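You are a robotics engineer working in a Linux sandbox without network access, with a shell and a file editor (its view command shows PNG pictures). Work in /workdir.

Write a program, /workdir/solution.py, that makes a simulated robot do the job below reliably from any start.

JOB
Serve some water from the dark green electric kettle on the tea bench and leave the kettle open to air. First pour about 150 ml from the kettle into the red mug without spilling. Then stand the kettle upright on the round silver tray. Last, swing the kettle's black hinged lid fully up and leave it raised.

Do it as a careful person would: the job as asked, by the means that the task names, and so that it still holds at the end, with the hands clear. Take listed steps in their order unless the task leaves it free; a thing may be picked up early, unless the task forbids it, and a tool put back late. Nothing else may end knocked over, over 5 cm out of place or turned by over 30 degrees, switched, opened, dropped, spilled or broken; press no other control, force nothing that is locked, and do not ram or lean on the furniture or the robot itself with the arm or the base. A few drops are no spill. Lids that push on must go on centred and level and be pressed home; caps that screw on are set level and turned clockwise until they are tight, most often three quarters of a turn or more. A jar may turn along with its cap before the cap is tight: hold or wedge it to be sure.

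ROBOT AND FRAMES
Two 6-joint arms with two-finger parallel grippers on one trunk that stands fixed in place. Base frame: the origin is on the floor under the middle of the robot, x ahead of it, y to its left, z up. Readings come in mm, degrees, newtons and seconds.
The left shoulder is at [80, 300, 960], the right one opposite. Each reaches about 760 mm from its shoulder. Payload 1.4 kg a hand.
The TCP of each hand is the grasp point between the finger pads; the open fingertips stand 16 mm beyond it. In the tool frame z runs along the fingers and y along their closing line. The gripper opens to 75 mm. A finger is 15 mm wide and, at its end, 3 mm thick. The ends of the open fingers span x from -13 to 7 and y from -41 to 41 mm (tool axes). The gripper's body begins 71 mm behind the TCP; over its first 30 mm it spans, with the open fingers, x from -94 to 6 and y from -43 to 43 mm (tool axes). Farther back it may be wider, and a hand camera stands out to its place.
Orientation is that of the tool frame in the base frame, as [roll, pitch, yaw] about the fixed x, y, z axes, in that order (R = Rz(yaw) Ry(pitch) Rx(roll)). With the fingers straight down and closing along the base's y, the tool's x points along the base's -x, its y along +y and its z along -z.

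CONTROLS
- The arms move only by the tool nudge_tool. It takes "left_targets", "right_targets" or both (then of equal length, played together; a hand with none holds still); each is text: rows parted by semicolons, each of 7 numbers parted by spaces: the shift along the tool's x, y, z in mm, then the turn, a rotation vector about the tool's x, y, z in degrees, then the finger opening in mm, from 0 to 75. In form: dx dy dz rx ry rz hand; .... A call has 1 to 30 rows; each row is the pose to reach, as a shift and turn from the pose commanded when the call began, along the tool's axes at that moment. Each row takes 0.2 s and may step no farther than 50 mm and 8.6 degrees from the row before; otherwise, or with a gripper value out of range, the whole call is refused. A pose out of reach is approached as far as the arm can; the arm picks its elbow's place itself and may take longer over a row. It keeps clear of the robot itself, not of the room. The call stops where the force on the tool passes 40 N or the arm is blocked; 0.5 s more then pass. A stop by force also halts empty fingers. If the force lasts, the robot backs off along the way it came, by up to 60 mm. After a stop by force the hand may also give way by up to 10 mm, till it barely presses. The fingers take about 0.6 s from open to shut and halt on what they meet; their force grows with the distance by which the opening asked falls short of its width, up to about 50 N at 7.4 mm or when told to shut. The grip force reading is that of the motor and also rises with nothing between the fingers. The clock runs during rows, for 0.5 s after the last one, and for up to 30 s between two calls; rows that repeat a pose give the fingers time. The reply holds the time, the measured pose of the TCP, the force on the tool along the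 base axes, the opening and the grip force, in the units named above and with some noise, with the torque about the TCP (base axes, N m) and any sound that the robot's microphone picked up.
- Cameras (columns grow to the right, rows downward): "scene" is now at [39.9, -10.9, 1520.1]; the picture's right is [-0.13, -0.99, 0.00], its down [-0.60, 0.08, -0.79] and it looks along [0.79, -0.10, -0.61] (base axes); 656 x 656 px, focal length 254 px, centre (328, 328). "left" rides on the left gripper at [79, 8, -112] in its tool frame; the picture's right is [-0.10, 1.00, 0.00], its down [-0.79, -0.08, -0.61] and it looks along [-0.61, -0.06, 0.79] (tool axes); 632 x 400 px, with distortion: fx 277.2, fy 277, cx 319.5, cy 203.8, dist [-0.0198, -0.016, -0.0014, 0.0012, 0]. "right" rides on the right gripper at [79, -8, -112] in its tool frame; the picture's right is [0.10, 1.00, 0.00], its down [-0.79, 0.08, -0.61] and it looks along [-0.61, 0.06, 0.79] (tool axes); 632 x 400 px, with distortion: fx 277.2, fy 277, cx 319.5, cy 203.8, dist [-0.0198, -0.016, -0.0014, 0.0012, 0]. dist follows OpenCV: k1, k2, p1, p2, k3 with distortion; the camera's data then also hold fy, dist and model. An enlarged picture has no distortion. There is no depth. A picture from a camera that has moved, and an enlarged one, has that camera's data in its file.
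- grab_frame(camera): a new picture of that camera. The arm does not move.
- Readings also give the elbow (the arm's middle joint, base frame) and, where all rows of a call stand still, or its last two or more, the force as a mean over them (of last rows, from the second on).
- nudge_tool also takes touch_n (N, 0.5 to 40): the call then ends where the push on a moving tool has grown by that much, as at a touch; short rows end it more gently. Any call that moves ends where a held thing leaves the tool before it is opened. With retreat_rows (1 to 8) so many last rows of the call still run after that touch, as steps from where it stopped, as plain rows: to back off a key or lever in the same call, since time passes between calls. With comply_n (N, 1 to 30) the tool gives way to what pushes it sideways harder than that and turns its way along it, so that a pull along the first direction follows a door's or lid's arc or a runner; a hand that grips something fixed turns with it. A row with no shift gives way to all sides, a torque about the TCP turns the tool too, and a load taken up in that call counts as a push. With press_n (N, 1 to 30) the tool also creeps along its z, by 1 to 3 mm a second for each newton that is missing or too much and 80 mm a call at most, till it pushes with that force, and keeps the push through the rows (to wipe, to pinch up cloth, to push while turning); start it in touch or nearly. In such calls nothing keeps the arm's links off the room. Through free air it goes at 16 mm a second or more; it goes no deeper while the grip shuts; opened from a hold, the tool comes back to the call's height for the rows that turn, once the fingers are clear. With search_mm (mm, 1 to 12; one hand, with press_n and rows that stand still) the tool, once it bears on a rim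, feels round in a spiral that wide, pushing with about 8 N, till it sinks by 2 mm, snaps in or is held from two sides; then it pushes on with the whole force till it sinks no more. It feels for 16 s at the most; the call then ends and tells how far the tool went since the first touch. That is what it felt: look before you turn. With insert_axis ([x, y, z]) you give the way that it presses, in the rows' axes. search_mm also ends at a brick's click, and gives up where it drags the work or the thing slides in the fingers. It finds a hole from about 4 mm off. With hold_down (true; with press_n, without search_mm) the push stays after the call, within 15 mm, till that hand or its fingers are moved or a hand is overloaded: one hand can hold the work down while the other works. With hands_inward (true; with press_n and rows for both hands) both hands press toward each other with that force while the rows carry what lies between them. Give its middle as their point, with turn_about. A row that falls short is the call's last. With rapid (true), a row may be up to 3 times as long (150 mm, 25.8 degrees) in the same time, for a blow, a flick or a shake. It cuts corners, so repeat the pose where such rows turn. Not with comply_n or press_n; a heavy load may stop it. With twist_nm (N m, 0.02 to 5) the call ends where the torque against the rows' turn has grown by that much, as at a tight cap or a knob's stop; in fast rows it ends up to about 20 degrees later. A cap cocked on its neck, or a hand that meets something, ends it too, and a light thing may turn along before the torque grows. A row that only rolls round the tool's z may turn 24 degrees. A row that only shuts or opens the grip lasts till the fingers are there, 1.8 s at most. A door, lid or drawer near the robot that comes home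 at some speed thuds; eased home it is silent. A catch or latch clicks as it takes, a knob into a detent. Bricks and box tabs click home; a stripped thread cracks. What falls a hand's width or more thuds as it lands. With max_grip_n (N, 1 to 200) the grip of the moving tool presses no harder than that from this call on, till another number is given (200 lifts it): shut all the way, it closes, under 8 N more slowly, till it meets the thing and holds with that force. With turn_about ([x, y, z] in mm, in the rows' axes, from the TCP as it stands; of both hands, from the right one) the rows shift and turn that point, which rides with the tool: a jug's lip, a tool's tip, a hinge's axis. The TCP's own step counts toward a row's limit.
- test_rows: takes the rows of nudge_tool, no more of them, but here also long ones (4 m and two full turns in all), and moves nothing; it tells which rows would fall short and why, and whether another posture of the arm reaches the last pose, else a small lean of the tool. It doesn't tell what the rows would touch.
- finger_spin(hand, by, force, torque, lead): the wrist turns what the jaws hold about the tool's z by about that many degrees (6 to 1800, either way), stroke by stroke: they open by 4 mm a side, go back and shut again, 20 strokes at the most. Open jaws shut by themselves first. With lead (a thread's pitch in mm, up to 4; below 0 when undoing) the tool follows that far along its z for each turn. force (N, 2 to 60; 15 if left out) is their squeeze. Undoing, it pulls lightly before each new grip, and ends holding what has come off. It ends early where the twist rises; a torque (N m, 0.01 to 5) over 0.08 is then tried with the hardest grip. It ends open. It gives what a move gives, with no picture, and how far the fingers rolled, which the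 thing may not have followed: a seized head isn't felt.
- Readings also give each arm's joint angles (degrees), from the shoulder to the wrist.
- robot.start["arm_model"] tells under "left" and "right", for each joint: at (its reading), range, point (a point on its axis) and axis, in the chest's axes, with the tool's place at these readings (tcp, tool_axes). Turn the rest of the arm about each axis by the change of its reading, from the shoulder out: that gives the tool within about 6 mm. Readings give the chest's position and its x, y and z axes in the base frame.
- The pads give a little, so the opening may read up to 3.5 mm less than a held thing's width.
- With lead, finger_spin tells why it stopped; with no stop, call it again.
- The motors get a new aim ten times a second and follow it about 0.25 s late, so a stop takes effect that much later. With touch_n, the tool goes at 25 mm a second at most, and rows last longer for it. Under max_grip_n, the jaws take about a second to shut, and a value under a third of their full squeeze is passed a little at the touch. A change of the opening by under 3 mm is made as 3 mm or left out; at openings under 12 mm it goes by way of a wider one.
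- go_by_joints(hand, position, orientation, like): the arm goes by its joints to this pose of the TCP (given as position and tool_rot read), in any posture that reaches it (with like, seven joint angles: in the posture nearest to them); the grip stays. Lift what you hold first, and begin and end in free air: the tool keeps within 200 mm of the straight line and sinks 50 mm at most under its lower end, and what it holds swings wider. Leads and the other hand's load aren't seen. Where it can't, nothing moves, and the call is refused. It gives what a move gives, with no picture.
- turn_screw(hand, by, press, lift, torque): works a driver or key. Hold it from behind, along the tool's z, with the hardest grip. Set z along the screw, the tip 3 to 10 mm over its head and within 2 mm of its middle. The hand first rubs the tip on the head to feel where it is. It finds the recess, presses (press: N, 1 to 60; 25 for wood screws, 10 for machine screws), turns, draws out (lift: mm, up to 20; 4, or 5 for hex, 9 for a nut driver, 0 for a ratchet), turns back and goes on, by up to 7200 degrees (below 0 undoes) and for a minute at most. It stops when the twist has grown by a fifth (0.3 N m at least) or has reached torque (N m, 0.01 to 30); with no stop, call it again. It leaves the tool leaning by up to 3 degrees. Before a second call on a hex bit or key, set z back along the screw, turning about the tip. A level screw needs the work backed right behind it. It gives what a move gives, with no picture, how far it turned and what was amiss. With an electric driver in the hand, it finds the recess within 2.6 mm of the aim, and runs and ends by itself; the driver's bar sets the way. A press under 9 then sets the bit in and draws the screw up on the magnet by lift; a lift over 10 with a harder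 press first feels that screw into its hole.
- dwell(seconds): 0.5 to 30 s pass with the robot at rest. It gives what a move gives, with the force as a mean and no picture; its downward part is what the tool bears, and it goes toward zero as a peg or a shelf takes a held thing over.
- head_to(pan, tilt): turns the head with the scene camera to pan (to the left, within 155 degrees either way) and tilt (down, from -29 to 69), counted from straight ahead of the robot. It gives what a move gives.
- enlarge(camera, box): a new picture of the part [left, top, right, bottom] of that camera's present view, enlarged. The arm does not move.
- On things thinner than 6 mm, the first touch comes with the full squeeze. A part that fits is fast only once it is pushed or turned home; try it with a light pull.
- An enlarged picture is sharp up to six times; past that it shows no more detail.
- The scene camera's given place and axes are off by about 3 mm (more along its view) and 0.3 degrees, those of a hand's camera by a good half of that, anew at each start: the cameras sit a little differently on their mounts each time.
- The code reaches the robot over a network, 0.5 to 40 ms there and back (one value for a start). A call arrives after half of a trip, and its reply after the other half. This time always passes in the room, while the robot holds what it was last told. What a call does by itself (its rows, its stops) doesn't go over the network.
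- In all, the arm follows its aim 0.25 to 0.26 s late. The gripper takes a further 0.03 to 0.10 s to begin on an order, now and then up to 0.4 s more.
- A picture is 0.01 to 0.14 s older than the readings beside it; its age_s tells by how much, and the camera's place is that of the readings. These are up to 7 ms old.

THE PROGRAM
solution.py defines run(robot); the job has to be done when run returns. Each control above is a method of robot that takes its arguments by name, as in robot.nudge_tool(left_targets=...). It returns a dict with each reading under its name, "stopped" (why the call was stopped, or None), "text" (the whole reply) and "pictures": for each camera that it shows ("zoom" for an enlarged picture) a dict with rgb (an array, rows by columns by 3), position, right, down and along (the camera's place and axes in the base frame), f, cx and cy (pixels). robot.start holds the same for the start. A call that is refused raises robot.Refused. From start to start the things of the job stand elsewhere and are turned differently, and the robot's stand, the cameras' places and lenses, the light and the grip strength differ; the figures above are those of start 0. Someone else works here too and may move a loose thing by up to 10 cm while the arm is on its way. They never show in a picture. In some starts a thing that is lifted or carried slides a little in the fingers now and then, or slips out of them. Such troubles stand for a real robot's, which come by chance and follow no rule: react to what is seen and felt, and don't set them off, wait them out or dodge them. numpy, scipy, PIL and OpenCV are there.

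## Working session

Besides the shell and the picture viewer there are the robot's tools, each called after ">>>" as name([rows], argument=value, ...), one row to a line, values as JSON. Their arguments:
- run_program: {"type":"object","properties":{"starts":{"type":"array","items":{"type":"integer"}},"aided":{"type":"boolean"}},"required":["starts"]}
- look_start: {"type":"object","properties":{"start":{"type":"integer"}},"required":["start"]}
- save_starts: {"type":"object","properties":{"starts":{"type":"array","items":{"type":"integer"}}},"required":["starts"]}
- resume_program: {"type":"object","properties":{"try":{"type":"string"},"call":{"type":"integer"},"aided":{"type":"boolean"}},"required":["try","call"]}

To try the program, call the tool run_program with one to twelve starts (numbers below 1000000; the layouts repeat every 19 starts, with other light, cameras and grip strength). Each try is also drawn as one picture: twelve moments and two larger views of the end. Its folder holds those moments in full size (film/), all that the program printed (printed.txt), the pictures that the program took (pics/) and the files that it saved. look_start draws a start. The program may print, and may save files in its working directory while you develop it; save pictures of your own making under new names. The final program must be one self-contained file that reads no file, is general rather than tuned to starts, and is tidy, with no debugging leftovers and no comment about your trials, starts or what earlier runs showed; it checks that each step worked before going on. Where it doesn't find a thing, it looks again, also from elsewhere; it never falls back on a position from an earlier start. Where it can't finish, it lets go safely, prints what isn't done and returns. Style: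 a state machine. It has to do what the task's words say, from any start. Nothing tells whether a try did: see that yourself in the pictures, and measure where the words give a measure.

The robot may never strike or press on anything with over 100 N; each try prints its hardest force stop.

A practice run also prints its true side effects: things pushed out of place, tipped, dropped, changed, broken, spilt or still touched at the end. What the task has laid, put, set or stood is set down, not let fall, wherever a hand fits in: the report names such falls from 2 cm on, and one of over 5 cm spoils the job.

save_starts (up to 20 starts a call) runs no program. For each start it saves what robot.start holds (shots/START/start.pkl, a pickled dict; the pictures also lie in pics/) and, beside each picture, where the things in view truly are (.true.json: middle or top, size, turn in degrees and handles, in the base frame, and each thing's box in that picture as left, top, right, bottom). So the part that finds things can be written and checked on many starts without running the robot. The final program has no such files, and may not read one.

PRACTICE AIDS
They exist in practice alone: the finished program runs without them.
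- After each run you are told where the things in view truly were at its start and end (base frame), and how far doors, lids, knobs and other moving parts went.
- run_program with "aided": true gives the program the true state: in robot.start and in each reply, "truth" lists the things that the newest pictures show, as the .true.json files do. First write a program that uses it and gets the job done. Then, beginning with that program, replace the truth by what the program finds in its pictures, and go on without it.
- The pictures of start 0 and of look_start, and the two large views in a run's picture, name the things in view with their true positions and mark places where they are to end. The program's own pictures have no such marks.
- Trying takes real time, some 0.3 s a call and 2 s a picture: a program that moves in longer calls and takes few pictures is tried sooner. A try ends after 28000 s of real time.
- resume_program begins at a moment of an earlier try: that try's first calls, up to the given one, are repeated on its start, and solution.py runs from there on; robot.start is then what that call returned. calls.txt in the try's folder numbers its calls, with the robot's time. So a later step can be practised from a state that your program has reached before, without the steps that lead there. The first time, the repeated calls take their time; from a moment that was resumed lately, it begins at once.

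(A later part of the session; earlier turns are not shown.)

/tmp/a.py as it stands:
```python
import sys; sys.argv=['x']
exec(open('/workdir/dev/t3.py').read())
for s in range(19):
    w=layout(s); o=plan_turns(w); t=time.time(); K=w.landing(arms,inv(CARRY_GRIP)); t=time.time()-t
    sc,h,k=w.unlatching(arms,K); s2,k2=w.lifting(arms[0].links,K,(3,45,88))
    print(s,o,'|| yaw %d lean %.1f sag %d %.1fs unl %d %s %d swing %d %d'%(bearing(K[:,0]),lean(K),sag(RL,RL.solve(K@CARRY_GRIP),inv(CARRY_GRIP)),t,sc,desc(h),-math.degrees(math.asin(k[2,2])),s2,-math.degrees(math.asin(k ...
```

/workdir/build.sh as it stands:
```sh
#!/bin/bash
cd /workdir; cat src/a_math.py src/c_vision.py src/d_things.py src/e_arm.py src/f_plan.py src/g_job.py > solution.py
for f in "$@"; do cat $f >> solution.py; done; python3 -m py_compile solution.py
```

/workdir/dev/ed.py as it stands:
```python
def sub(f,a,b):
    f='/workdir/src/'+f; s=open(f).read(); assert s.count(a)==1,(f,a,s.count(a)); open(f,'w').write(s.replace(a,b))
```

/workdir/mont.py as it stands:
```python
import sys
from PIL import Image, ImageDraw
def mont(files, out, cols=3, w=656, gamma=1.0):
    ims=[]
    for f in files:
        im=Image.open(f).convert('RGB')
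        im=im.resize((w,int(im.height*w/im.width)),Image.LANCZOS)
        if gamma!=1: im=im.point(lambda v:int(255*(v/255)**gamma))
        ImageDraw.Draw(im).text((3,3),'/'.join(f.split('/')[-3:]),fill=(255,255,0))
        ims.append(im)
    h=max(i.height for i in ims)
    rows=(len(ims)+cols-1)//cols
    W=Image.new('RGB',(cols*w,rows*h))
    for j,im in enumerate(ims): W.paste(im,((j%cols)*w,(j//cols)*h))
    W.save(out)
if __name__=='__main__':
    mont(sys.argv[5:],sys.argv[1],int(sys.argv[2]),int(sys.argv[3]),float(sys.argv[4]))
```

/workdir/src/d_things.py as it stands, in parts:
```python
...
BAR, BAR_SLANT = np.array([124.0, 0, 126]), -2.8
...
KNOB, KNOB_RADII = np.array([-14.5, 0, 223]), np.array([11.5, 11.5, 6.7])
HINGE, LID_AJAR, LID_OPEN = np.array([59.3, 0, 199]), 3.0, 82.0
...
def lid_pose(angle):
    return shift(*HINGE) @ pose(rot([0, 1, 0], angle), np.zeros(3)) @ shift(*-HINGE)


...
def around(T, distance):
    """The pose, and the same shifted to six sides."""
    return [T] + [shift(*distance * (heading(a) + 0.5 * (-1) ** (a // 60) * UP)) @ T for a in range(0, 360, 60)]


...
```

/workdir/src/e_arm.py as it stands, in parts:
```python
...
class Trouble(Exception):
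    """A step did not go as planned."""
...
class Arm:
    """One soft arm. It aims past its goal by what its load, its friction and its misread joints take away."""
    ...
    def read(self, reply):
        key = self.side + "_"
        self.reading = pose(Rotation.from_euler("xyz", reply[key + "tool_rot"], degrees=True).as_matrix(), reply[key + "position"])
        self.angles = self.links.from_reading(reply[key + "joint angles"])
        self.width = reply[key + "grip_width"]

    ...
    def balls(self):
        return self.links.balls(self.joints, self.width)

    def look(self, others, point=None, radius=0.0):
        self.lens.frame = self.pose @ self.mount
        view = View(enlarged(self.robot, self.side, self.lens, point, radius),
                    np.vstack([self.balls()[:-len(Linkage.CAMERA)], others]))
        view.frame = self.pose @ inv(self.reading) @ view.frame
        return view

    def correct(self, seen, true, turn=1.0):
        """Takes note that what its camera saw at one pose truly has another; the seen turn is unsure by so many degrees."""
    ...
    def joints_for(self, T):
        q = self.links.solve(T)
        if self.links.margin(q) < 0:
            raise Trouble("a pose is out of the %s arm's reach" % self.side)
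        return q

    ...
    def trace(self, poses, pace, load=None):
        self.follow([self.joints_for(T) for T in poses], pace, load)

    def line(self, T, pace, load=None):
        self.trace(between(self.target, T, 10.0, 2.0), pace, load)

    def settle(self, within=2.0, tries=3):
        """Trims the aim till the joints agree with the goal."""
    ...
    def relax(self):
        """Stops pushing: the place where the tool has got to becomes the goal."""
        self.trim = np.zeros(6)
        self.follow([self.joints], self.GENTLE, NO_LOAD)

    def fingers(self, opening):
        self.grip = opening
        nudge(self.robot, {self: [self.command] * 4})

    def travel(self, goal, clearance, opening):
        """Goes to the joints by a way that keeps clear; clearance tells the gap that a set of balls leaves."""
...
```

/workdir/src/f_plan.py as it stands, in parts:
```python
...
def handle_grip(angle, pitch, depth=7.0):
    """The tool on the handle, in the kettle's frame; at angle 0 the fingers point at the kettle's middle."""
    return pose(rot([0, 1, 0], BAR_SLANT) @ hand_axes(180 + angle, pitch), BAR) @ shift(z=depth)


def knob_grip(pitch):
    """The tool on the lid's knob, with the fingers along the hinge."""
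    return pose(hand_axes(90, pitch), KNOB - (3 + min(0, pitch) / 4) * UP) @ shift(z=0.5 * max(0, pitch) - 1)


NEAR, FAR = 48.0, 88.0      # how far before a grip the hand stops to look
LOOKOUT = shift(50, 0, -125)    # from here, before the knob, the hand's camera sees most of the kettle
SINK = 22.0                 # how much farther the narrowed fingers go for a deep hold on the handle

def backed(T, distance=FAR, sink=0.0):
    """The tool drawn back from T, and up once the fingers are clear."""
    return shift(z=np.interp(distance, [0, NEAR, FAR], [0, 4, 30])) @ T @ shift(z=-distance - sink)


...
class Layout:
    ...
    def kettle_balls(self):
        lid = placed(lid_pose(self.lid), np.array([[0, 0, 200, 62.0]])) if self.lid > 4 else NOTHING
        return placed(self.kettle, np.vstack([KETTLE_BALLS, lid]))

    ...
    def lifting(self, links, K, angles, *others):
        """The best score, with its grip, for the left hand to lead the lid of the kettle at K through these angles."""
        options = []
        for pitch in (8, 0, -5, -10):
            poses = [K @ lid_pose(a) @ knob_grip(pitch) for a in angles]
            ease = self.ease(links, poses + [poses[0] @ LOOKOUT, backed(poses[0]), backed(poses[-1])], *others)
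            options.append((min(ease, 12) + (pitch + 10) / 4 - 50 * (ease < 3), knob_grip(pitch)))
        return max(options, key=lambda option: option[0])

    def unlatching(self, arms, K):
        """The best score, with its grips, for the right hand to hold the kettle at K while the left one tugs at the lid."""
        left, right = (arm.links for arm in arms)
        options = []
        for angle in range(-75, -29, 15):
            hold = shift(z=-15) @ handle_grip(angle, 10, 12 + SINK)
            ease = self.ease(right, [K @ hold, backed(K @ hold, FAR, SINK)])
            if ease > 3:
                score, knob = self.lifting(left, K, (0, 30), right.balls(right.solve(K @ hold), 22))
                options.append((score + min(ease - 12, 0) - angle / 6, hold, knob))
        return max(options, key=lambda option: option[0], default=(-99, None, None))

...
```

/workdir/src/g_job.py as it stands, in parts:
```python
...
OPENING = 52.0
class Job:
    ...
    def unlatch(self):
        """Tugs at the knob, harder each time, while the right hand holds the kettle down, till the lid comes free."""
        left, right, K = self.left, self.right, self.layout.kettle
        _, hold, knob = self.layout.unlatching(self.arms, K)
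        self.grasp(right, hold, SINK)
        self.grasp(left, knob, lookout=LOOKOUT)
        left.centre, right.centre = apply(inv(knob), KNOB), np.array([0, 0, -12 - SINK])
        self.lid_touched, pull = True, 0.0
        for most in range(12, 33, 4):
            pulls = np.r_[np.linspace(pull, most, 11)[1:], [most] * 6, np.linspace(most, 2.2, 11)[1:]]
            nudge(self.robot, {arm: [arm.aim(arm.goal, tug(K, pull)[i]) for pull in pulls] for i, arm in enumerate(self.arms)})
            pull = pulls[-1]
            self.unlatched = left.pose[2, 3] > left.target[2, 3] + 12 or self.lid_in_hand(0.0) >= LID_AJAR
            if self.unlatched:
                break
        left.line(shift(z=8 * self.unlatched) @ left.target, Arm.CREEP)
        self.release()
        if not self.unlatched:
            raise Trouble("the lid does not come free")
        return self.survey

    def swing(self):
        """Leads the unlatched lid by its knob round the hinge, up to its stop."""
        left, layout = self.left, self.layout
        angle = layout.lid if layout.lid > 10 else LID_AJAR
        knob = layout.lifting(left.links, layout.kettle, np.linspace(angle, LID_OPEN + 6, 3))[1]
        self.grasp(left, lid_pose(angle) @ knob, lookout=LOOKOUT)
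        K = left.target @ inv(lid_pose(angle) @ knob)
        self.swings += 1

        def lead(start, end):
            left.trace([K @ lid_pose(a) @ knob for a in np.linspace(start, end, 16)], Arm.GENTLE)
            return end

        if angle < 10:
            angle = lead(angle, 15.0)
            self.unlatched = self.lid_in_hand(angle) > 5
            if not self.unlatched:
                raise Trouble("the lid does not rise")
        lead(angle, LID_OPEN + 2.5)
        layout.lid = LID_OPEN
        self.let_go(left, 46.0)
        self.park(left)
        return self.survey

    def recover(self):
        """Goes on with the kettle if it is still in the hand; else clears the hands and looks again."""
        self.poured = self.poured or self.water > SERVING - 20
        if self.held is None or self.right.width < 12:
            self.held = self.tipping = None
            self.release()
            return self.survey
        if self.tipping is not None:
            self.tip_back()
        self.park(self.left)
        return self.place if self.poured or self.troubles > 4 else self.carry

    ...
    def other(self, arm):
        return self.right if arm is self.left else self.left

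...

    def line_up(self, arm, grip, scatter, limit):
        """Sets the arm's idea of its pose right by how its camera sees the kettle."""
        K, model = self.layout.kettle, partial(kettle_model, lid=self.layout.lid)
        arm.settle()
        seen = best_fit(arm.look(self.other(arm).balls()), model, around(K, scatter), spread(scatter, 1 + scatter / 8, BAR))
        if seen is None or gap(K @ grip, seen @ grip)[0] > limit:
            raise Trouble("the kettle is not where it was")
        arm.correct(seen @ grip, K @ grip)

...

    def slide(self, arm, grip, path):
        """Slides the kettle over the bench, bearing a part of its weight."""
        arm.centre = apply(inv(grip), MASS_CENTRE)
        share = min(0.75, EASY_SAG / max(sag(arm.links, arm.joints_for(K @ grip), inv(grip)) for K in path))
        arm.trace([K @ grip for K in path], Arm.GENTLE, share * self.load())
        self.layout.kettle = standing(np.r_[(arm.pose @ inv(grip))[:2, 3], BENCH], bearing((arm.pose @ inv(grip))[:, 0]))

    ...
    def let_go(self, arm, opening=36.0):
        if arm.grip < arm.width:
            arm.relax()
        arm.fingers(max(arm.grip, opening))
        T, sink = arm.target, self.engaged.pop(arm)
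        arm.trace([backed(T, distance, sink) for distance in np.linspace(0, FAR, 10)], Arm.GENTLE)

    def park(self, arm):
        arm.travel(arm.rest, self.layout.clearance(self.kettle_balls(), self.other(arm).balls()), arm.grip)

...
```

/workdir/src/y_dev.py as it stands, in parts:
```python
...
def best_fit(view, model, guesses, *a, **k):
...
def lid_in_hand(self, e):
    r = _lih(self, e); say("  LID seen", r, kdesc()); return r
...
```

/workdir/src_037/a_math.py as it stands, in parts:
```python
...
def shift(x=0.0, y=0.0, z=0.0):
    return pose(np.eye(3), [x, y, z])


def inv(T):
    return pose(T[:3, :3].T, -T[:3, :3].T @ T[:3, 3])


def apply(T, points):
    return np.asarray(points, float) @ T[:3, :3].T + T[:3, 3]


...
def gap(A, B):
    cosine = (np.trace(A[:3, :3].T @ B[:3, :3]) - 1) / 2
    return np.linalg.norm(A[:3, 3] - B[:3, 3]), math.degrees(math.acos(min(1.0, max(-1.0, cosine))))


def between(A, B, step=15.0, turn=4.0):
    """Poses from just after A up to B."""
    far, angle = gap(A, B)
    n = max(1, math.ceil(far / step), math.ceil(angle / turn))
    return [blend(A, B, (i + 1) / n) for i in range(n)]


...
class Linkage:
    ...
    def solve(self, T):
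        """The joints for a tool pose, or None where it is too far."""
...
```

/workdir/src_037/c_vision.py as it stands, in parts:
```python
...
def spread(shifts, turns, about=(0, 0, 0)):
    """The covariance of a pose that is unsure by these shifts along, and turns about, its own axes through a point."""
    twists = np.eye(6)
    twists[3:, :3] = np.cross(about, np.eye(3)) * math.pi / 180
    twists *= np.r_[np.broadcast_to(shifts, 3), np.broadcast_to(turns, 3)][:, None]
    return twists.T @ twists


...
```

View /tmp/m.png

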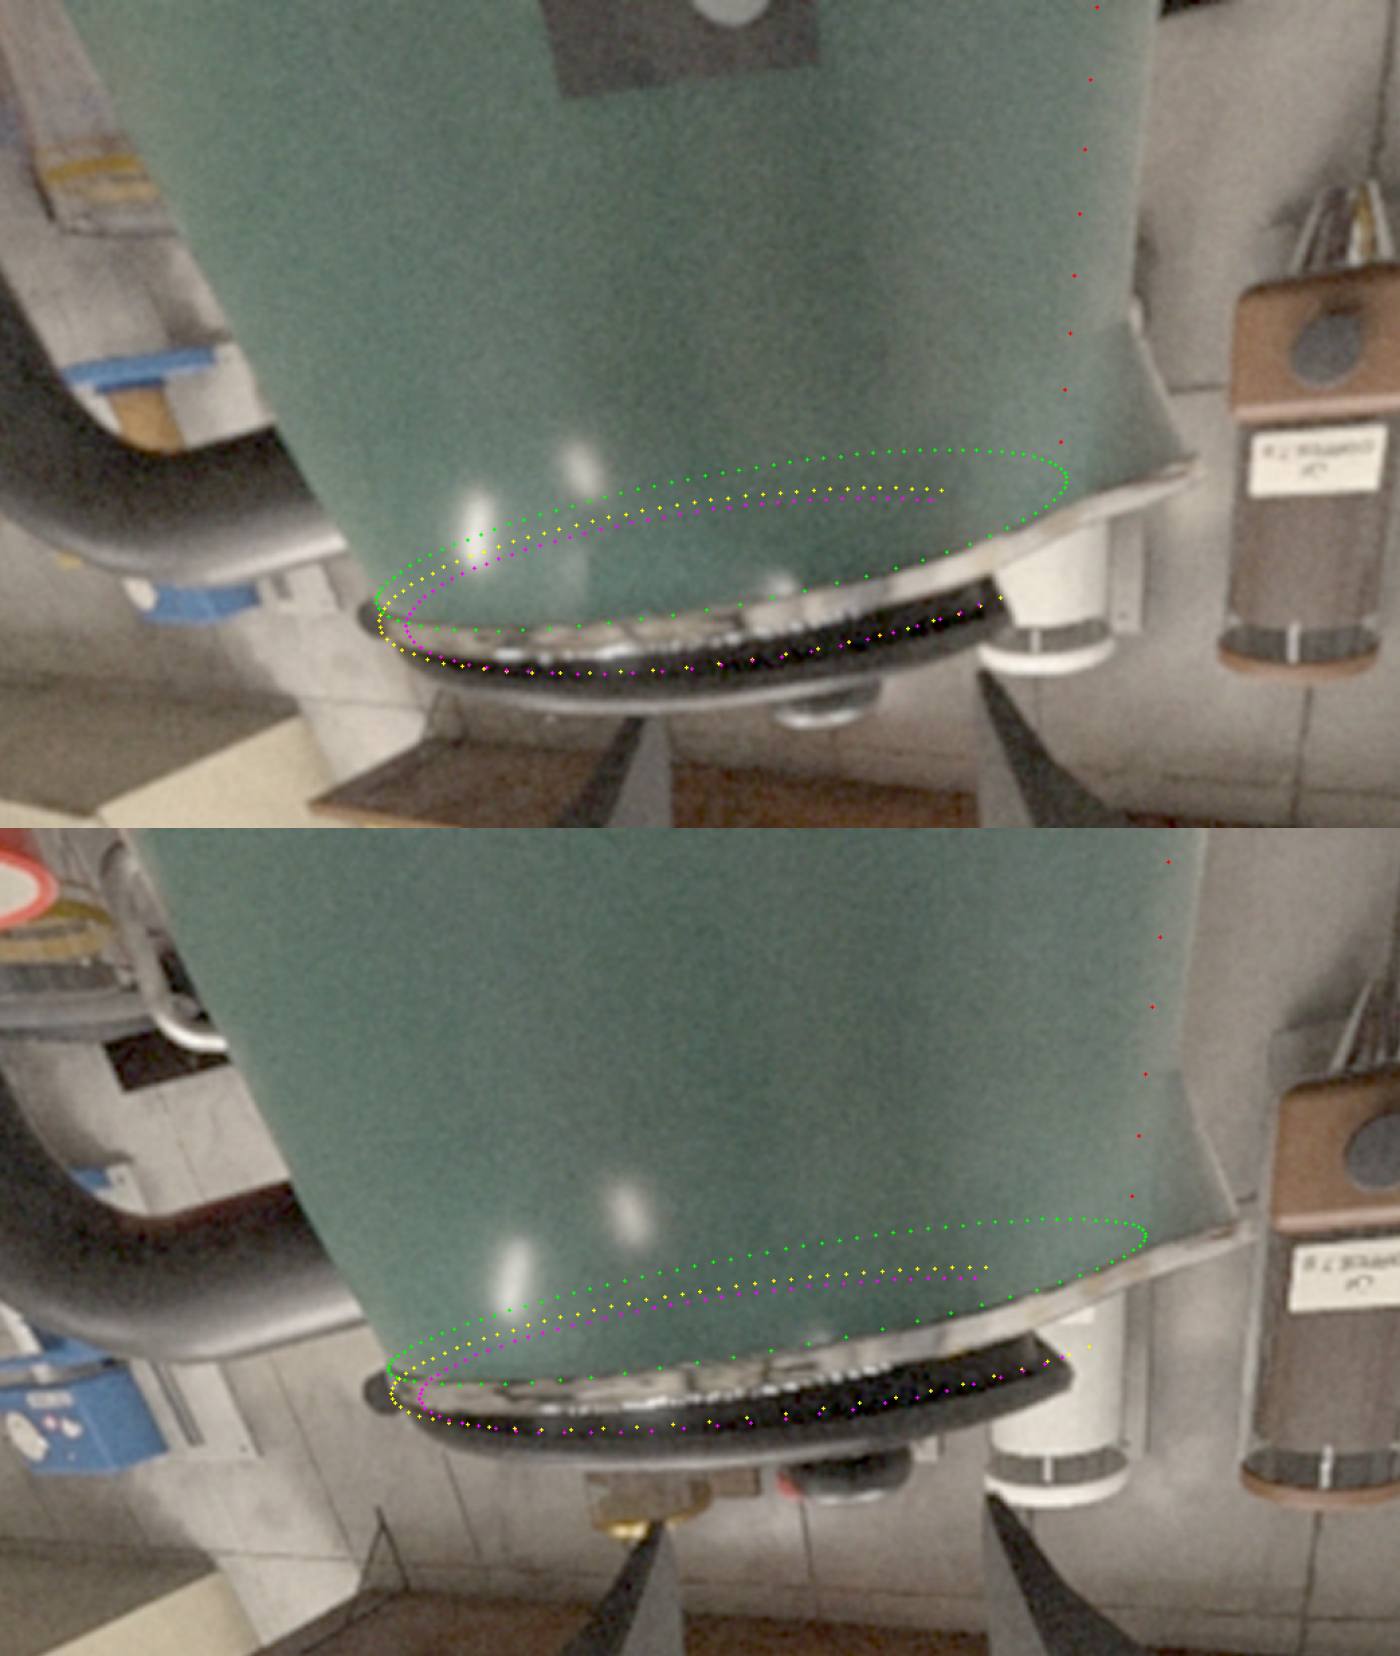

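```bash
cd /workdir && python3 - <<'E'
exec(open('/workdir/dev/ed.py').read())
f='f_plan.py'
sub(f,'shift(z=0.5 * max(0, pitch) - 1)','shift(z=0.5 * max(0, pitch) + 2)')
sub(f,'SINK = 22.0                 # how much farther the narrowed fingers go for a deep hold on the handle','SINK, HOLD_SINK = 22.0, 13.0    # how much farther the narrowed fingers go for a deep grip on the handle')
sub(f,'handle_grip(angle, 10, 12 + SINK)','handle_grip(angle, 10, 12 + HOLD_SINK)')
sub(f,'''            ease = self.ease(right, [K @ hold, backed(K @ hold, FAR, SINK)])
            if ease > 3:
                score, knob = self.lifting(left, K, (0, 30), right.balls(right.solve(K @ hold), 22))
''','''            poses = [K @ hold, backed(K @ hold, FAR, HOLD_SINK)]
            ease = self.ease(right, poses)
            if ease > 3:
                score, knob = self.lifting(left, K, (0, 30), *(right.balls(right.solve(T), 22) for T in poses))
''')
sub(f,'''            ease = self.ease(links, poses + [poses[0] @ LOOKOUT, backed(poses[0]), backed(poses[-1])], *others)
''','''            ease = min(self.ease(links, poses, *others), self.ease(links, [poses[0] @ LOOKOUT, backed(poses[0]), backed(poses[-1])]))
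''')
f='g_job.py'
sub(f,'''        self.grasp(right, hold, SINK)
        self.grasp(left, knob, lookout=LOOKOUT)
        left.centre, right.centre = apply(inv(knob), KNOB), np.array([0, 0, -12 - SINK])
''','''        self.reach(left, knob, lookout=LOOKOUT)
        self.grasp(right, hold, HOLD_SINK)
        self.shut(left)
        left.centre, right.centre = apply(inv(knob), KNOB), np.array([0, 0, -12 - HOLD_SINK])
''')
s=open('/workdir/src/'+f).read()
a=s.index('    def swing('); b=s.index('    def recover(')
s=s[:a]+'''    def swing(self):
        """Leads the unlatched lid by its knob round the hinge, up to its stop."""
        left, layout = self.left, self.layout
        layout.lid = layout.lid if layout.lid > 10 else LID_AJAR
        knob = layout.lifting(left.links, layout.kettle, np.linspace(layout.lid, LID_OPEN + 6, 3))[1]
        self.reach(left, lid_pose(layout.lid) @ knob, lookout=LOOKOUT)
        self.shut(left)
        K = left.target @ inv(lid_pose(layout.lid) @ knob)
        self.swings += 1
        for angle in (15.0, 45.0, 70.0, LID_OPEN + 0.5 * self.swings):
            if angle <= layout.lid:
                continue
            left.trace([K @ lid_pose(a) @ knob for a in np.linspace(layout.lid, angle, 12)], Arm.GENTLE)
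            layout.lid = min(angle, LID_OPEN) if angle > 15 else self.lid_in_hand(angle) > 5 and angle
            if not layout.lid:
                self.unlatched = False
                raise Trouble("the lid does not rise")
            K = shift(*0.8 * (left.pose - left.target)[:3, 3] * (angle > 15)) @ K      # give way to the hinge
        self.let_go(left, 46.0)
        self.park(left)
        return self.survey

'''+s[b:]
a=s.index('    def line_up('); b=s.index('    def slide(')
s=s[:a]+'''    def line_up(self, arm, grip, scatter):
        """Sets the arm's idea of its pose right by how its camera sees the kettle, and tells by how much."""
        K, model = self.layout.kettle, partial(kettle_model, lid=self.layout.lid)
        arm.settle()
        seen = best_fit(arm.look(self.other(arm).balls()), model, around(K, scatter), spread(scatter, 1 + scatter / 8, BAR))
        miss = math.inf if seen is None else gap(K @ grip, seen @ grip)[0]
        if miss > 25 + 1.4 * scatter:
            raise Trouble("the kettle is not where it was")
        arm.correct(seen @ grip, K @ grip)
        return miss

    def reach(self, arm, grip, sink=0.0, lookout=None):
        """Brings the open fingers to the grip on the kettle, lining the hand up by its camera on the way."""
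        layout, T = self.layout, self.layout.kettle @ grip
        far, near = backed(T, FAR, sink), backed(T, NEAR, sink)
        clearance = layout.clearance(layout.kettle_balls(), self.other(arm).balls())
        arm.travel(arm.joints_for(far if lookout is None else T @ lookout), clearance, OPENING)
        self.line_up(arm, grip, 15)
        arm.trace(between(arm.target, far) + between(far, near), Arm.GENTLE)
        for _ in range(3):
            if self.line_up(arm, grip, 5) < 9:
                break
            arm.line(near, Arm.GENTLE)
        self.engaged[arm] = sink
        arm.line(backed(T, 0, sink), Arm.GENTLE)
        arm.settle()

    def shut(self, arm):
        arm.fingers(0.0)
        if not 14 < arm.width < 32:
            raise Trouble("the %s hand holds %.0f mm" % (arm.side, arm.width))
        arm.relax()

    def grasp(self, arm, grip, sink=0.0):
        """Takes the kettle by its handle."""
        self.reach(arm, grip, sink)
        if sink:
            arm.fingers(31.0)
            arm.line(self.layout.kettle @ grip, Arm.GENTLE)
            arm.settle(3, 1)
        self.shut(arm)

'''+s[b:]
open('/workdir/src/'+f,'w').write(s)
E
python3 /tmp/a.py | sed 's/.*||//' | awk '{print NR-1,$2,$6,$9,$10,$11,$13,$14}' | tr '\n' ';'; ./build.sh src/y_dev.py
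```

```text
0 -125 91 27 (-75,11) 7 14 0;1 -119 92 29 (-75,11) 7 16 7;2 -125 93 29 (-75,11) 7 16 7;3 -119 102 29 (-75,11) 7 16 7;4 -119 92 29 (-75,11) 7 16 7;5 -115 92 29 (-75,11) 7 16 7;6 -110 94 29 (-75,11) 7 16 7;7 -125 103 27 (-75,11) 0 14 0;8 -115 92 19 (-45,12) 7 16 7;9 -105 90 29 (-75,11) 7 16 7;10 -125 97 27 (-75,11) 0 14 0;11 -125 89 29 (-75,11) 7 16 7;12 -130 94 25 (-75,11) 0 13 -4;13 -110 91 29 (-75,11) 7 16 7;14 -110 86 29 (-75,11) 7 16 7;15 -119 92 29 (-75,11) 7 16 7;16 -119 92 29 (-75,11) 7 16 7;17 -115 90 29 (-75,11) 7 16 7;18 -119 99 29 (-75,11) 7 16 7;
```

```bash
cd /workdir && cat > sm <<'E'
#!/usr/bin/env python3
import sys,re,glob
for pat in sys.argv[1:]:
  for r in sorted(glob.glob('/workdir/runs/'+pat+'*')):
    try: L=open(r+'/log.txt').read().splitlines()
    except OSError: continue
    st=[l.split()[3][:4] for l in L if ' == ' in l and 'survey' not in l and 'prepare' not in l]
    fits=[(int(m[2])/max(1,int(m[3])),l.split()[0],m[1]) for l in L for m in [re.search(r'fit (\w+) \w+ (\d+)/(\d+)',l)] if m]
    w=[l for l in L if 'WATER' in l]
    sp=[list(map(float,re.search(r'spout \[([^]]*)\]',l)[1].split())) for l in w if 'spout' in l and float(re.search(r'tilt ([\d.]+)',l)[1])>60]
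    ext=' '.join('%d..%d'%(min(c),max(c)) for c in zip(*sp))
    print(r.split('/')[-1],'L%d'%(int(r.split('start')[-1])%19),' '.join(st),'| pours',len(w),w and re.search(r'tilt [\d.]+',w[-1])[0],ext,'| tugs',sum('TUG' in l for l in L),'| minfit %.2f@%s %s'%min(fits),'|',re.sub(r' +',' ',L[-1]))
E
chmod +x sm; ./sm 036
```

```text
036_start12 L12 turn take carr aim pour plac unla reco unla swin reco swin reco swin reco swin reco swin reco swin reco | pours 24 tilt 95.9 -24..-13 5..16 127..146 | tugs 4 | minfit 0.78@130 pour |  278 383.0 end trueK [ 627.8 -152.5 923.9] yaw -128 lean 0.2 lid 2.9
036_start18 L18 turn turn take carr aim pour plac unla swin swin swin swin swin | pours 22 tilt 95.3 -13..-7 0..7 127..152 | tugs 3 | minfit 0.71@26 kettle_near |  332 511.7 end trueK [599.5 -0.2 923.7] yaw -97 lean 0.4 lid 82.0
036_start3 L3 turn take carr aim pour reco carr aim pour reco carr aim pour reco carr aim pour plac unla swin swin swin swin swin swin | pours 131 tilt 95.8 -19..-9 -9..0 120..154 | tugs 4 | minfit 0.50@49 check_load |  712 1020.8 end trueK [584.7 -22.3 923.7] yaw -104 lean 0.3 lid 75.8
036_start4 L4 turn turn turn take carr aim pour plac unla swin swin swin swin swin swin swin swin swin swin | pours 23 tilt 95.3 -18..-11 2..9 125..151 | tugs 4 | minfit 0.69@63 grasp |  484 716.1 end trueK [569.3 -48.9 924. ] yaw -148 lean 0.0 lid 81.9
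036_start9 L9 turn turn turn turn turn turn turn turn turn turn turn turn turn take carr aim pour plac unla reco unla reco | pours 22 tilt 94.8 -16..-11 0..6 126..148 | tugs 0 | minfit 0.45@353 find_mug |  513 715.1 end trueK [455.1 -3.2 923.9] yaw -107 lean 0.2 lid -0.0
```

>>> run_program(starts=[104,107,98,96,97,100], aided=true)

```text
start 104: the program ran to its end; ended at 533 s after 358 calls; force stops 0; side effects: none; picture: runs/041_start104/film.png
truly, at the start (base frame, mm): kettle middle [443.0, 250.0, 1018.0], turned 92.0 degrees; mug middle [485.0, -245.0, 969.0], turned 179.0 degrees; serving tray top [438.0, -21.0, 922.0], turned 100.0 degrees; kettle lid middle [443.0, 222.0, 1119.0], turned to -0.0 degrees (shut 0.0, open 82.0); kettle switch middle [539.0, 277.0, 942.0], turned to -0.0 degrees (shut 0.0, open 14.0); saucer middle [670.0, 280.0, 928.0], turned -115.0 degrees; tokens drawer middle [528.0, -330.0, 764.0], slid to 0.0 (shut 0.0, open 336.0); serving tray middle [438.0, -21.0, 930.0], turned 100.0 degrees; tea glass middle [660.0, -380.0, 966.0], turned 150.0 degrees; spoons drawer middle [528.0, 121.0, 764.0], slid to 0.0 (shut 0.0, open 336.0)
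truly, at the end (base frame, mm): kettle middle [439.0, -51.0, 1022.0], turned -99.0 degrees; mug middle [485.0, -245.0, 969.0], turned 178.0 degrees; serving tray top [438.0, -21.0, 922.0], turned 100.0 degrees; kettle lid middle [436.0, -73.0, 1180.0], turned to 82.0 degrees (shut 0.0, open 82.0)
truly, parts that move: kettle lid turns from 0 (shut) to 82 (open) degrees: -0 at the start, -0 to 82 on the way, 82 at the end; kettle switch turns from 0 (shut) to 14 (open) degrees: -0 at the start, -0 to -0 on the way, 0 at the end; tokens drawer slides from 0 (shut) to 336 (open) mm: 0 at the start, 0 to 0 on the way, 0 at the end; spoons drawer slides from 0 (shut) to 336 (open) mm: 0 at the start, 0 to 0 on the way, 0 at the end; gas knob turns from 0 (shut) to 160 (open) degrees: 0 at the start, 0 to 0 on the way, 0 at the end; coffee plate dial turns from 0 (shut) to 160 (open) degrees: 0 at the start, 0 to 0 on the way, 0 at the end; coffee plunger slides from 0 (shut) to 12 (open) mm: -0 at the start, -0 to -0 on the way, -0 at the end; sugar plunger slides from 0 (shut) to 12 (open) mm: -0 at the start, -0 to -0 on the way, -0 at the end
Trouble in turn: the left hand holds 0 mm
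Trouble in turn: the kettle is not where it was
Trouble in turn: the kettle is not where it was
Trouble in turn: the kettle is not where it was
Trouble in turn: the kettle is not where it was
Trouble in turn: the kettle is not where it was
Trouble in turn: the kettle is not where it was
Done: about 147 ml poured.

start 107: the program ran to its end; ended at 333 s after 223 calls; force stops 0; side effects: none; picture: runs/041_start107/film.png
truly, at the start (base frame, mm): kettle middle [568.0, 186.0, 1018.0], turned 176.0 degrees; mug middle [605.0, -427.0, 969.0], turned -124.0 degrees; serving tray top [610.0, -148.0, 922.0], turned 178.0 degrees; kettle lid middle [596.0, 184.0, 1119.0], turned to -0.0 degrees (shut 0.0, open 82.0); kettle switch middle [550.0, 284.0, 942.0], turned to -0.0 degrees (shut 0.0, open 14.0); serving tray middle [610.0, -148.0, 930.0], turned 178.0 degrees; tokens drawer middle [628.0, -430.0, 764.0], slid to 0.0 (shut 0.0, open 336.0); spoons drawer middle [628.0, 21.0, 764.0], slid to 0.0 (shut 0.0, open 336.0)
truly, at the end (base frame, mm): kettle middle [584.0, -162.0, 1022.0], turned -131.0 degrees; mug middle [605.0, -427.0, 969.0], turned -124.0 degrees; kettle lid middle [570.0, -179.0, 1180.0], turned to 82.0 degrees (shut 0.0, open 82.0)
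truly, parts that move: kettle lid turns from 0 (shut) to 82 (open) degrees: -0 at the start, -0 to 82 on the way, 82 at the end; kettle switch turns from 0 (shut) to 14 (open) degrees: -0 at the start, -0 to -0 on the way, 0 at the end; tokens drawer slides from 0 (shut) to 336 (open) mm: 0 at the start, 0 to 0 on the way, 0 at the end; spoons drawer slides from 0 (shut) to 336 (open) mm: 0 at the start, 0 to 0 on the way, 0 at the end; gas knob turns from 0 (shut) to 160 (open) degrees: 0 at the start, 0 to 0 on the way, 0 at the end; coffee plate dial turns from 0 (shut) to 160 (open) degrees: 0 at the start, 0 to 0 on the way, 0 at the end; sugar plunger slides from 0 (shut) to 12 (open) mm: -0 at the start, -0 to -0 on the way, -0 at the end; coffee plunger slides from 0 (shut) to 12 (open) mm: -0 at the start, -0 to -0 on the way, -0 at the end
Done: about 146 ml poured.

start 98: the program ran to its end; ended at 329 s after 218 calls; force stops 0; side effects: none; picture: runs/041_start98/film.png
truly, at the start (base frame, mm): kettle middle [595.0, 215.0, 1018.0], turned -179.0 degrees; mug middle [638.0, -206.0, 969.0], turned -165.0 degrees; serving tray top [611.0, -8.0, 922.0], turned 88.0 degrees; kettle lid middle [623.0, 214.0, 1119.0], turned to -0.0 degrees (shut 0.0, open 82.0); kettle switch middle [569.0, 311.0, 942.0], turned to -0.0 degrees (shut 0.0, open 14.0); tokens drawer middle [628.0, -230.0, 764.0], slid to 0.0 (shut 0.0, open 336.0); spoons drawer middle [628.0, 221.0, 764.0], slid to 0.0 (shut 0.0, open 336.0); serving tray middle [611.0, -8.0, 930.0], turned 88.0 degrees
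truly, at the end (base frame, mm): kettle middle [589.0, -38.0, 1022.0], turned -122.0 degrees; mug middle [638.0, -206.0, 969.0], turned -165.0 degrees; serving tray top [611.0, -8.0, 922.0], turned 88.0 degrees; kettle lid middle [578.0, -57.0, 1180.0], turned to 82.0 degrees (shut 0.0, open 82.0)
truly, parts that move: kettle lid turns from 0 (shut) to 82 (open) degrees: -0 at the start, -0 to 82 on the way, 82 at the end; kettle switch turns from 0 (shut) to 14 (open) degrees: -0 at the start, -0 to -0 on the way, 0 at the end; tokens drawer slides from 0 (shut) to 336 (open) mm: 0 at the start, 0 to 0 on the way, 0 at the end; spoons drawer slides from 0 (shut) to 336 (open) mm: 0 at the start, 0 to 0 on the way, 0 at the end; mill crank turns from 0 (shut) to 360 (open) degrees: -0 at the start, -0 to -0 on the way, -0 at the end; tea plunger slides from 0 (shut) to 12 (open) mm: -0 at the start, -0 to -0 on the way, -0 at the end; sugar plunger slides from 0 (shut) to 12 (open) mm: -0 at the start, -0 to -0 on the way, -0 at the end; coffee plunger slides from 0 (shut) to 12 (open) mm: -0 at the start, -0 to -0 on the way, -0 at the end
Done: about 149 ml poured.

start 96: the program ran to its end; ended at 295 s after 199 calls; force stops 0; side effects: none; picture: runs/041_start96/film.png
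truly, at the start (base frame, mm): kettle middle [550.0, 149.0, 1018.0], turned -90.0 degrees; mug middle [531.0, -308.0, 969.0], turned 104.0 degrees; serving tray top [550.0, -60.0, 922.0], turned 0.0 degrees; kettle lid middle [551.0, 177.0, 1119.0], turned to -0.0 degrees (shut 0.0, open 82.0); kettle switch middle [453.0, 125.0, 942.0], turned to -0.0 degrees (shut 0.0, open 14.0); saucer middle [670.0, 280.0, 928.0], turned -115.0 degrees; spoons drawer middle [528.0, 121.0, 764.0], slid to 0.0 (shut 0.0, open 336.0); tokens drawer middle [528.0, -330.0, 764.0], slid to 0.0 (shut 0.0, open 336.0); tea glass middle [660.0, -380.0, 966.0], turned 150.0 degrees; serving tray middle [550.0, -60.0, 930.0], turned 0.0 degrees
truly, at the end (base frame, mm): kettle middle [530.0, -89.0, 1022.0], turned -114.0 degrees; mug middle [531.0, -308.0, 969.0], turned 104.0 degrees; serving tray top [550.0, -60.0, 922.0], turned 0.0 degrees; kettle lid middle [521.0, -109.0, 1180.0], turned to 82.0 degrees (shut 0.0, open 82.0)
truly, parts that move: kettle lid turns from 0 (shut) to 82 (open) degrees: -0 at the start, -0 to 82 on the way, 82 at the end; kettle switch turns from 0 (shut) to 14 (open) degrees: -0 at the start, -0 to -0 on the way, 0 at the end; spoons drawer slides from 0 (shut) to 336 (open) mm: 0 at the start, 0 to 0 on the way, 0 at the end; tokens drawer slides from 0 (shut) to 336 (open) mm: 0 at the start, 0 to 0 on the way, 0 at the end; coffee plate dial turns from 0 (shut) to 160 (open) degrees: 0 at the start, 0 to 0 on the way, 0 at the end; coffee plunger slides from 0 (shut) to 12 (open) mm: -0 at the start, -0 to -0 on the way, -0 at the end; sugar plunger slides from 0 (shut) to 12 (open) mm: -0 at the start, -0 to -0 on the way, -0 at the end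; tea plunger slides from 0 (shut) to 12 (open) mm: -0 at the start, -0 to -0 on the way, -0 at the end
Done: about 151 ml poured.

start 97: the program ran to its end; ended at 285 s after 189 calls; force stops 0; side effects: none; picture: runs/041_start97/film.png
truly, at the start (base frame, mm): kettle middle [568.0, 227.0, 1018.0], turned -88.0 degrees; mug middle [620.0, -337.0, 969.0], turned -106.0 degrees; serving tray top [572.0, -102.0, 922.0], turned 88.0 degrees; kettle lid middle [568.0, 255.0, 1119.0], turned to -0.0 degrees (shut 0.0, open 82.0); kettle switch middle [472.0, 200.0, 942.0], turned to -0.0 degrees (shut 0.0, open 14.0); serving tray middle [572.0, -102.0, 930.0], turned 88.0 degrees; tokens drawer middle [628.0, -330.0, 764.0], slid to 0.0 (shut 0.0, open 336.0); spoons drawer middle [628.0, 121.0, 764.0], slid to 0.0 (shut 0.0, open 336.0)
truly, at the end (base frame, mm): kettle middle [544.0, -131.0, 1022.0], turned -119.0 degrees; mug middle [620.0, -337.0, 969.0], turned -106.0 degrees; kettle lid middle [534.0, -151.0, 1180.0], turned to 81.9 degrees (shut 0.0, open 82.0)
truly, parts that move: kettle lid turns from 0 (shut) to 82 (open) degrees: -0 at the start, -0 to 82 on the way, 81.9 at the end; kettle switch turns from 0 (shut) to 14 (open) degrees: -0 at the start, -0 to -0 on the way, 0 at the end; tokens drawer slides from 0 (shut) to 336 (open) mm: 0 at the start, 0 to 0 on the way, 0 at the end; spoons drawer slides from 0 (shut) to 336 (open) mm: 0 at the start, 0 to 0 on the way, 0 at the end; coffee plate dial turns from 0 (shut) to 160 (open) degrees: 0 at the start, 0 to 0 on the way, 0 at the end
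Done: about 146 ml poured.

start 100: the program ran to its end; ended at 317 s after 208 calls; force stops 0; side effects: none; picture: runs/041_start100/film.png
truly, at the start (base frame, mm): kettle middle [457.0, 227.0, 1018.0], turned -163.0 degrees; mug middle [526.0, -318.0, 969.0], turned 71.0 degrees; serving tray top [494.0, -93.0, 922.0], turned 14.0 degrees; kettle lid middle [484.0, 234.0, 1119.0], turned to -0.0 degrees (shut 0.0, open 82.0); kettle switch middle [406.0, 312.0, 942.0], turned to -0.0 degrees (shut 0.0, open 14.0); saucer middle [670.0, 230.0, 928.0], turned -115.0 degrees; tokens drawer middle [528.0, -380.0, 764.0], slid to 0.0 (shut 0.0, open 336.0); spoons drawer middle [528.0, 71.0, 764.0], slid to 0.0 (shut 0.0, open 336.0); tea glass middle [660.0, -430.0, 966.0], turned 150.0 degrees; serving tray middle [494.0, -93.0, 930.0], turned 14.0 degrees
truly, at the end (base frame, mm): kettle middle [486.0, -120.0, 1022.0], turned -120.0 degrees; mug middle [526.0, -318.0, 969.0], turned 71.0 degrees; serving tray top [494.0, -93.0, 922.0], turned 14.0 degrees; kettle lid middle [476.0, -139.0, 1180.0], turned to 81.9 degrees (shut 0.0, open 82.0)
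truly, parts that move: kettle lid turns from 0 (shut) to 82 (open) degrees: -0 at the start, -0 to 82 on the way, 81.9 at the end; kettle switch turns from 0 (shut) to 14 (open) degrees: -0 at the start, -0 to -0 on the way, 0 at the end; tokens drawer slides from 0 (shut) to 336 (open) mm: 0 at the start, 0 to 0 on the way, 0 at the end; spoons drawer slides from 0 (shut) to 336 (open) mm: 0 at the start, 0 to 0 on the way, 0 at the end; coffee plate dial turns from 0 (shut) to 160 (open) degrees: 0 at the start, 0 to 0 on the way, 0 at the end; sugar plunger slides from 0 (shut) to 12 (open) mm: -0 at the start, -0 to -0 on the way, -0 at the end; coffee plunger slides from 0 (shut) to 12 (open) mm: -0 at the start, -0 to -0 on the way, -0 at the end
Done: about 146 ml poured.
```

```bash
cd /workdir; cp -r src src_041; ./sm 041; ./lg 041_start104 "fingers|==|fit line|fit kettle" 170 | head -32
```

```text
041_start100 L5 turn take carr aim pour plac unla swin | pours 20 tilt 92.9 -17..-12 -1..2 125..150 | tugs 1 | minfit 0.71@11 line_up |  208 315.2 end trueK [500.8 -95.1 924. ] yaw -120 lean 0.0 lid 81.9
041_start104 L9 turn turn turn take carr aim pour plac unla swin turn reco turn reco turn reco turn reco turn reco turn reco turn reco | pours 23 tilt 93.5 -18..-11 0..7 123..149 | tugs 1 | minfit 0.45@331 line_up |  358 531.4 end trueK [443.2 -22.8 923.8] yaw -99 lean 0.1 lid 82.0
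041_start107 L12 turn take carr aim pour plac unla swin | pours 24 tilt 94.2 -22..-13 5..13 122..150 | tugs 2 | minfit 0.63@32 line_up |  223 331.0 end trueK [ 603.5 -140.2 924.2] yaw -131 lean 0.2 lid 82.0
041_start96 L1 take carr aim pour plac unla swin | pours 21 tilt 93.4 -14..-7 4..9 125..152 | tugs 2 | minfit 0.72@118 line_up |  199 293.3 end trueK [542.1 -62.3 924.2] yaw -114 lean 0.2 lid 82.0
041_start97 L2 take carr aim pour plac unla swin | pours 22 tilt 94.2 -20..-14 1..5 123..147 | tugs 1 | minfit 0.43@28 find_mug |  189 282.6 end trueK [ 558.3 -105.7 924.2] yaw -119 lean 0.2 lid 81.9
041_start98 L3 turn take carr aim pour plac unla swin | pours 25 tilt 93.5 -18..-10 -3..11 115..152 | tugs 1 | minfit 0.74@164 line_up |  218 326.7 end trueK [604.7 -13.8 923.8] yaw -122 lean 0.2 lid 82.0
 0 0.0 == prepare trueK [443.6 221.1 920. ] yaw 92 lean 0.1 lid -0.0
 2 7.6 == survey trueK [443.6 221.1 920. ] yaw 92 lean 0.1 lid -0.0
 5 8.7 fit kettle_near kettle 383/436 n1 [436.4 218.2 922.9] moved 7/1.5 vs true [-7.1 -2.5 2.5] [-0.1 0.2 -0.2]
 7 8.7 == turn trueK [443.6 221.1 920. ] yaw 92 lean 0.1 lid -0.0
 9 13.3 fit line_up kettle 177/225 n7 [443.4 215.4 923.3] moved 8/3.2 vs true [8.8 -9. 6.4] [2.2 -1.5 -1.8]
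 12 16.7 fit line_up kettle 154/190 n4 [429.5 222.5 919.5] moved 8/1.1 vs true [-11.8 3.5 -2.5] [0.3 0.9 -0.8]
 15 21.1 fingers 0.0 left pos [439.6 338.1 1043.7] err [0.4 -0.8 -0.7]  lag 2 w 23.2  trueK [447.5 215.2 924.6] yaw 97 lean 3.6 lid -0.0
 19 30.5 fingers 36.0 left pos [347.8 298.3 1042.8] err [-2.9 -1.1 -4.6]  lag 5 w 36.0  trueK [432.9 208. 920. ] yaw 139 lean 0.1 lid -0.0
 22 37.0 == survey trueK [432.9 208. 920. ] yaw 139 lean 0.1 lid -0.0
 25 38.0 fit kettle_near kettle 393/453 n1 [428.1 205.7 920. ] moved 7/1.1 vs true [-5.3 -1.8 -0.6] [-0.2 0.3 -0.3]
 27 38.0 == turn trueK [432.9 208. 920. ] yaw 139 lean 0.1 lid -0.0
 32 48.0 fit line_up kettle 193/234 n1 [426.8 208.5 913.3] moved 7/5.7 vs true [5.8 -4.5 4.3] [1.8 -5.3 0. ]
 37 52.5 fit line_up kettle 161/184 n1 [428.1 204.9 916.5] moved 4/1.0 vs true [-2.4 -0.7 -3.3] [0.8 -0.1 -0.8]
 40 56.9 fingers 0.0 right pos [340. 291.3 1045.9] err [-1.1 1.9 1.5]  lag 9 w 24.5  trueK [433.2 207.8 920.5] yaw 140 lean 0.5 lid -0.0
 44 67.5 fingers 36.0 right pos [325.3 148.4 1040. ] err [-0. -0.7 -2.4]  lag 3 w 35.8  trueK [420.7 200.4 920. ] yaw -145 lean 0.1 lid -0.0
 46 75.2 == survey trueK [420.7 200.4 920. ] yaw -145 lean 0.1 lid -0.0
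 49 76.2 fit kettle_near kettle 430/489 n1 [415. 201.6 920.8] moved 4/0.6 vs true [-6.3 0.3 -0.3] [0. 0.5 0.2]
 51 76.2 == turn trueK [420.7 200.4 920. ] yaw -145 lean 0.1 lid -0.0
 54 82.6 fit line_up kettle 189/250 n7 [407.2 209.1 911.8] moved 14/3.3 vs true [-5.9 4.1 -5. ] [-2.8 -1.6 0.8]
 57 85.8 fit line_up kettle 134/161 n1 [409.3 208.3 919. ] moved 9/3.3 vs true [-4.5 1.5 0.5] [-1.1 -0.8 3.1]
 60 90.2 fingers 0.0 left pos [318.1 125.4 1041.6] err [0.4 1.1 -3.7]  lag 4 w 22.0  trueK [419.9 197.3 920.1] yaw -141 lean 0.1 lid -0.0
 64 99.6 fingers 36.0 left pos [425.3 88.7 1038.8] err [-0.1 1.4 -0.4]  lag 1 w 36.0  trueK [407.7 198.5 920. ] yaw -84 lean 0.1 lid -0.0
 67 108.0 == survey trueK [407.9 198.4 920.1] yaw -84 lean 0.1 lid -0.0
 70 109.0 fit kettle_near kettle 449/521 n1 [399.9 200.9 919.3] moved 8/0.8 vs true [-7.4 2.7 -0.7] [-0.1 -0. 0.1]
 72 109.0 == take trueK [407.9 198.4 920.1] yaw -84 lean 0.1 lid -0.0
 76 117.7 fit line_up kettle 201/228 n1 [404. 198. 911.6] moved 9/3.1 vs true [-9.2 1. -6.8] [-0.5 -0.8 -2.9]
 79 120.5 fit line_up kettle 159/183 n1 [403.1 201.8 921.6] moved 4/1.0 vs true [-6.2 2.6 0.8] [-0.1 0.3 -0.7]
 82 124.9 fingers 31.0 right pos [424.4 78.8 1045.7] err [-0. 0. 0.3]  lag 4 w 30.8  trueK [407.9 198.4 920.1] yaw -84 lean 0.1 lid -0.0
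 85 128.7 fingers 0.0 right pos [446. 81. 1039.4] err [-0.3 -0. -6. ]  lag 9 w 22.0  trueK [411.8 195.5 920. ] yaw -79 lean 0.1 lid -0.0
 90 137.7 == carry trueK [452.8 51.1 1022.1] yaw -106 lean 12.4 lid -0.0
 94 144.8 == aim trueK [303.5 -384.3 1099.1] yaw -138 lean 50.1 lid -0.0
 103 155.6 == pour trueK [303.4 -384.4 1098.5] yaw -138 lean 50.1 lid -0.0
```

```bash
cd /workdir && awk '/== swing/{p=1} p' runs/041_start104/log.txt | grep -E "fingers|==|fit" | grep -v "kettle_near body" | sed -E 's/ +/ /g; s/\[ /[/g; s/dq \[[^]]*\]//; s/load \[[^]]*\]//' | cut -c1-160 | head -32; python3 mont.py /tmp/m.png 3 530 0.8 $(ls runs/041_start104/fit_26[0-9].jpg runs/041_start104/fit_27[0-2].jpg | head -6)
```

```text
 233 356.9 == swing trueK [442.6 -23.7 923.9] yaw -99 lean 0.0 lid 2.9
 237 365.3 fit line_up kettle 214/295 n7 [441.7 -21.8 924.5] moved 7/2.0 vs true [-6. 1.6 -0.2] [0.5 0.2 -1.6]
 240 369.6 fit line_up kettle 152/183 n1 [434.7 -24. 923. ] moved 5/1.1 vs true [-8.7 -0.1 -0.4] [0.9 -0.4 0.7]
 244 374.7 fingers 0.0 left pos [444.6 -8.5 1149.1] err [0.9 -0.9 -0.4]  lag 3 w 21.0  trueK [443.1 -21.9 924.2] yaw -99 lean 0.2 lid 2.8
 247 377.2 fit lid_in_hand kettle 126/149 n4 [426.5 -17.6 929.4] moved 10/1.8 vs true [-10.7 3.2 5. ] [-1.7 0.1 1.1]
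 252 387.2 fingers 46.0 left pos [425.4 -87.7 1206.7] err [-0.6 -0.9 0.6]  lag 1 w 46.0  trueK [443.2 -22.3 924. ] yaw -99 lean 0.0 lid 82.0
 255 396.3 == survey trueK [443.2 -22.8 923.8] yaw -99 lean 0.1 lid 82.0
 258 397.4 fit kettle_near kettle 250/378 n3 [426. -18.8 928.9] moved 2/17.3 vs true [128.2 143.8 1.1] [-1.5 1.1 106.6]
 259 397.4 fit find_mug mug 187/205 n1 [493.8 -242.1 926.3] moved 15/0.5 vs true [-10.7 3.6 6.3]
 260 397.4 fit find_tray tray 114/118 n1 [430.1 -21.3 919.8] moved 2/0.5 
 260 397.4 == turn trueK [443.2 -22.8 923.8] yaw -99 lean 0.1 lid 82.0
 264 405.5 fit line_up kettle 110/211 n7 [447.4 -22.8 917.2] moved 25/7.5 vs true [136.8 120.3 2.7] [7.7 0.9 103.4]
 267 409.0 fit line_up kettle 76/150 n7 [424.5 -9.8 937. ] moved 12/2.2 vs true [126.8 147. 10. ] [-0.2 2.3 105.7]
 270 413.8 fingers 0.0 left pos [550.7 -9. 1052.2] err [0.9 -0.2 -1.2]  lag 4 w 0.0  trueK [443.2 -22.3 924. ] yaw -99 lean 0.0 lid 82.0
 270 413.8 == recover trueK [443.2 -22.3 924. ] yaw -99 lean 0.0 lid 82.0
 271 415.9 fingers 36.0 left pos [550.9 -9. 1052.9] err [1.1 -0.3 -0.5]  lag 5 w 36.0  trueK [443.2 -22.3 924. ] yaw -99 lean 0.0 lid 82.0
 274 424.3 == survey trueK [443.2 -22.8 923.8] yaw -99 lean 0.1 lid 82.0
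 277 425.3 fit kettle_near kettle 258/378 n3 [426.1 -19.1 928.3] moved 2/2.9 vs true [129.1 142.6 -0.1] [-1.9 1.1 106. ]
 278 425.3 fit find_mug mug 185/205 n1 [493.8 -242. 926.4] moved 14/0.5 vs true [-10.7 3.7 6.4]
 279 425.3 fit find_tray tray 118/125 n1 [432.6 -22.2 918.4] moved 3/0.3 
 279 425.3 == turn trueK [443.2 -22.8 923.8] yaw -99 lean 0.1 lid 82.0
 282 433.1 fit line_up kettle 104/203 n7 [423.7 -16. 925.1] moved 5/2.4 vs true [124.3 137.7 0.1] [0.2 1.1 103.9]
 286 437.1 fit line_up kettle 73/150 n7 FAIL [424.5 -12.3 936. ] moved 10/1.6 vs true [125.8 144.9 10. ] [-0. 1.8 105.7]
 286 437.1 == recover trueK [443.2 -22.3 924. ] yaw -99 lean 0.0 lid 82.0
 288 443.1 == survey trueK [443.2 -22.8 923.8] yaw -99 lean 0.1 lid 82.0
 291 444.1 fit kettle_near kettle 256/378 n3 [426.2 -19.1 928.3] moved 2/2.9 vs true [129.1 142.5 -0. ] [-1.9 1.1 106. ]
 292 444.1 fit find_mug mug 186/205 n1 [493.8 -242.1 926.3] moved 14/0.5 vs true [-10.7 3.6 6.3]
 293 444.1 fit find_tray tray 118/125 n1 [430.4 -21.3 919.7] moved 2/0.6 
 293 444.1 == turn trueK [443.2 -22.8 923.8] yaw -99 lean 0.1 lid 82.0
 297 452.5 fit line_up kettle 104/195 n7 [425.7 -9.9 928.5] moved 9/3.8 vs true [126.7 139.1 3.4] [1.1 2.3 102.9]
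 301 456.3 fit line_up kettle 75/151 n7 FAIL [424.1 -6.5 934.2] moved 14/3.5 vs true [126.4 144. 7.7] [0.9 3.2 104. ]
 301 456.3 == recover trueK [443.2 -22.3 924. ] yaw -99 lean 0.0 lid 82.0ls: cannot access 'runs/041_start104/fit_27[0-2].jpg': No such file or directory
```

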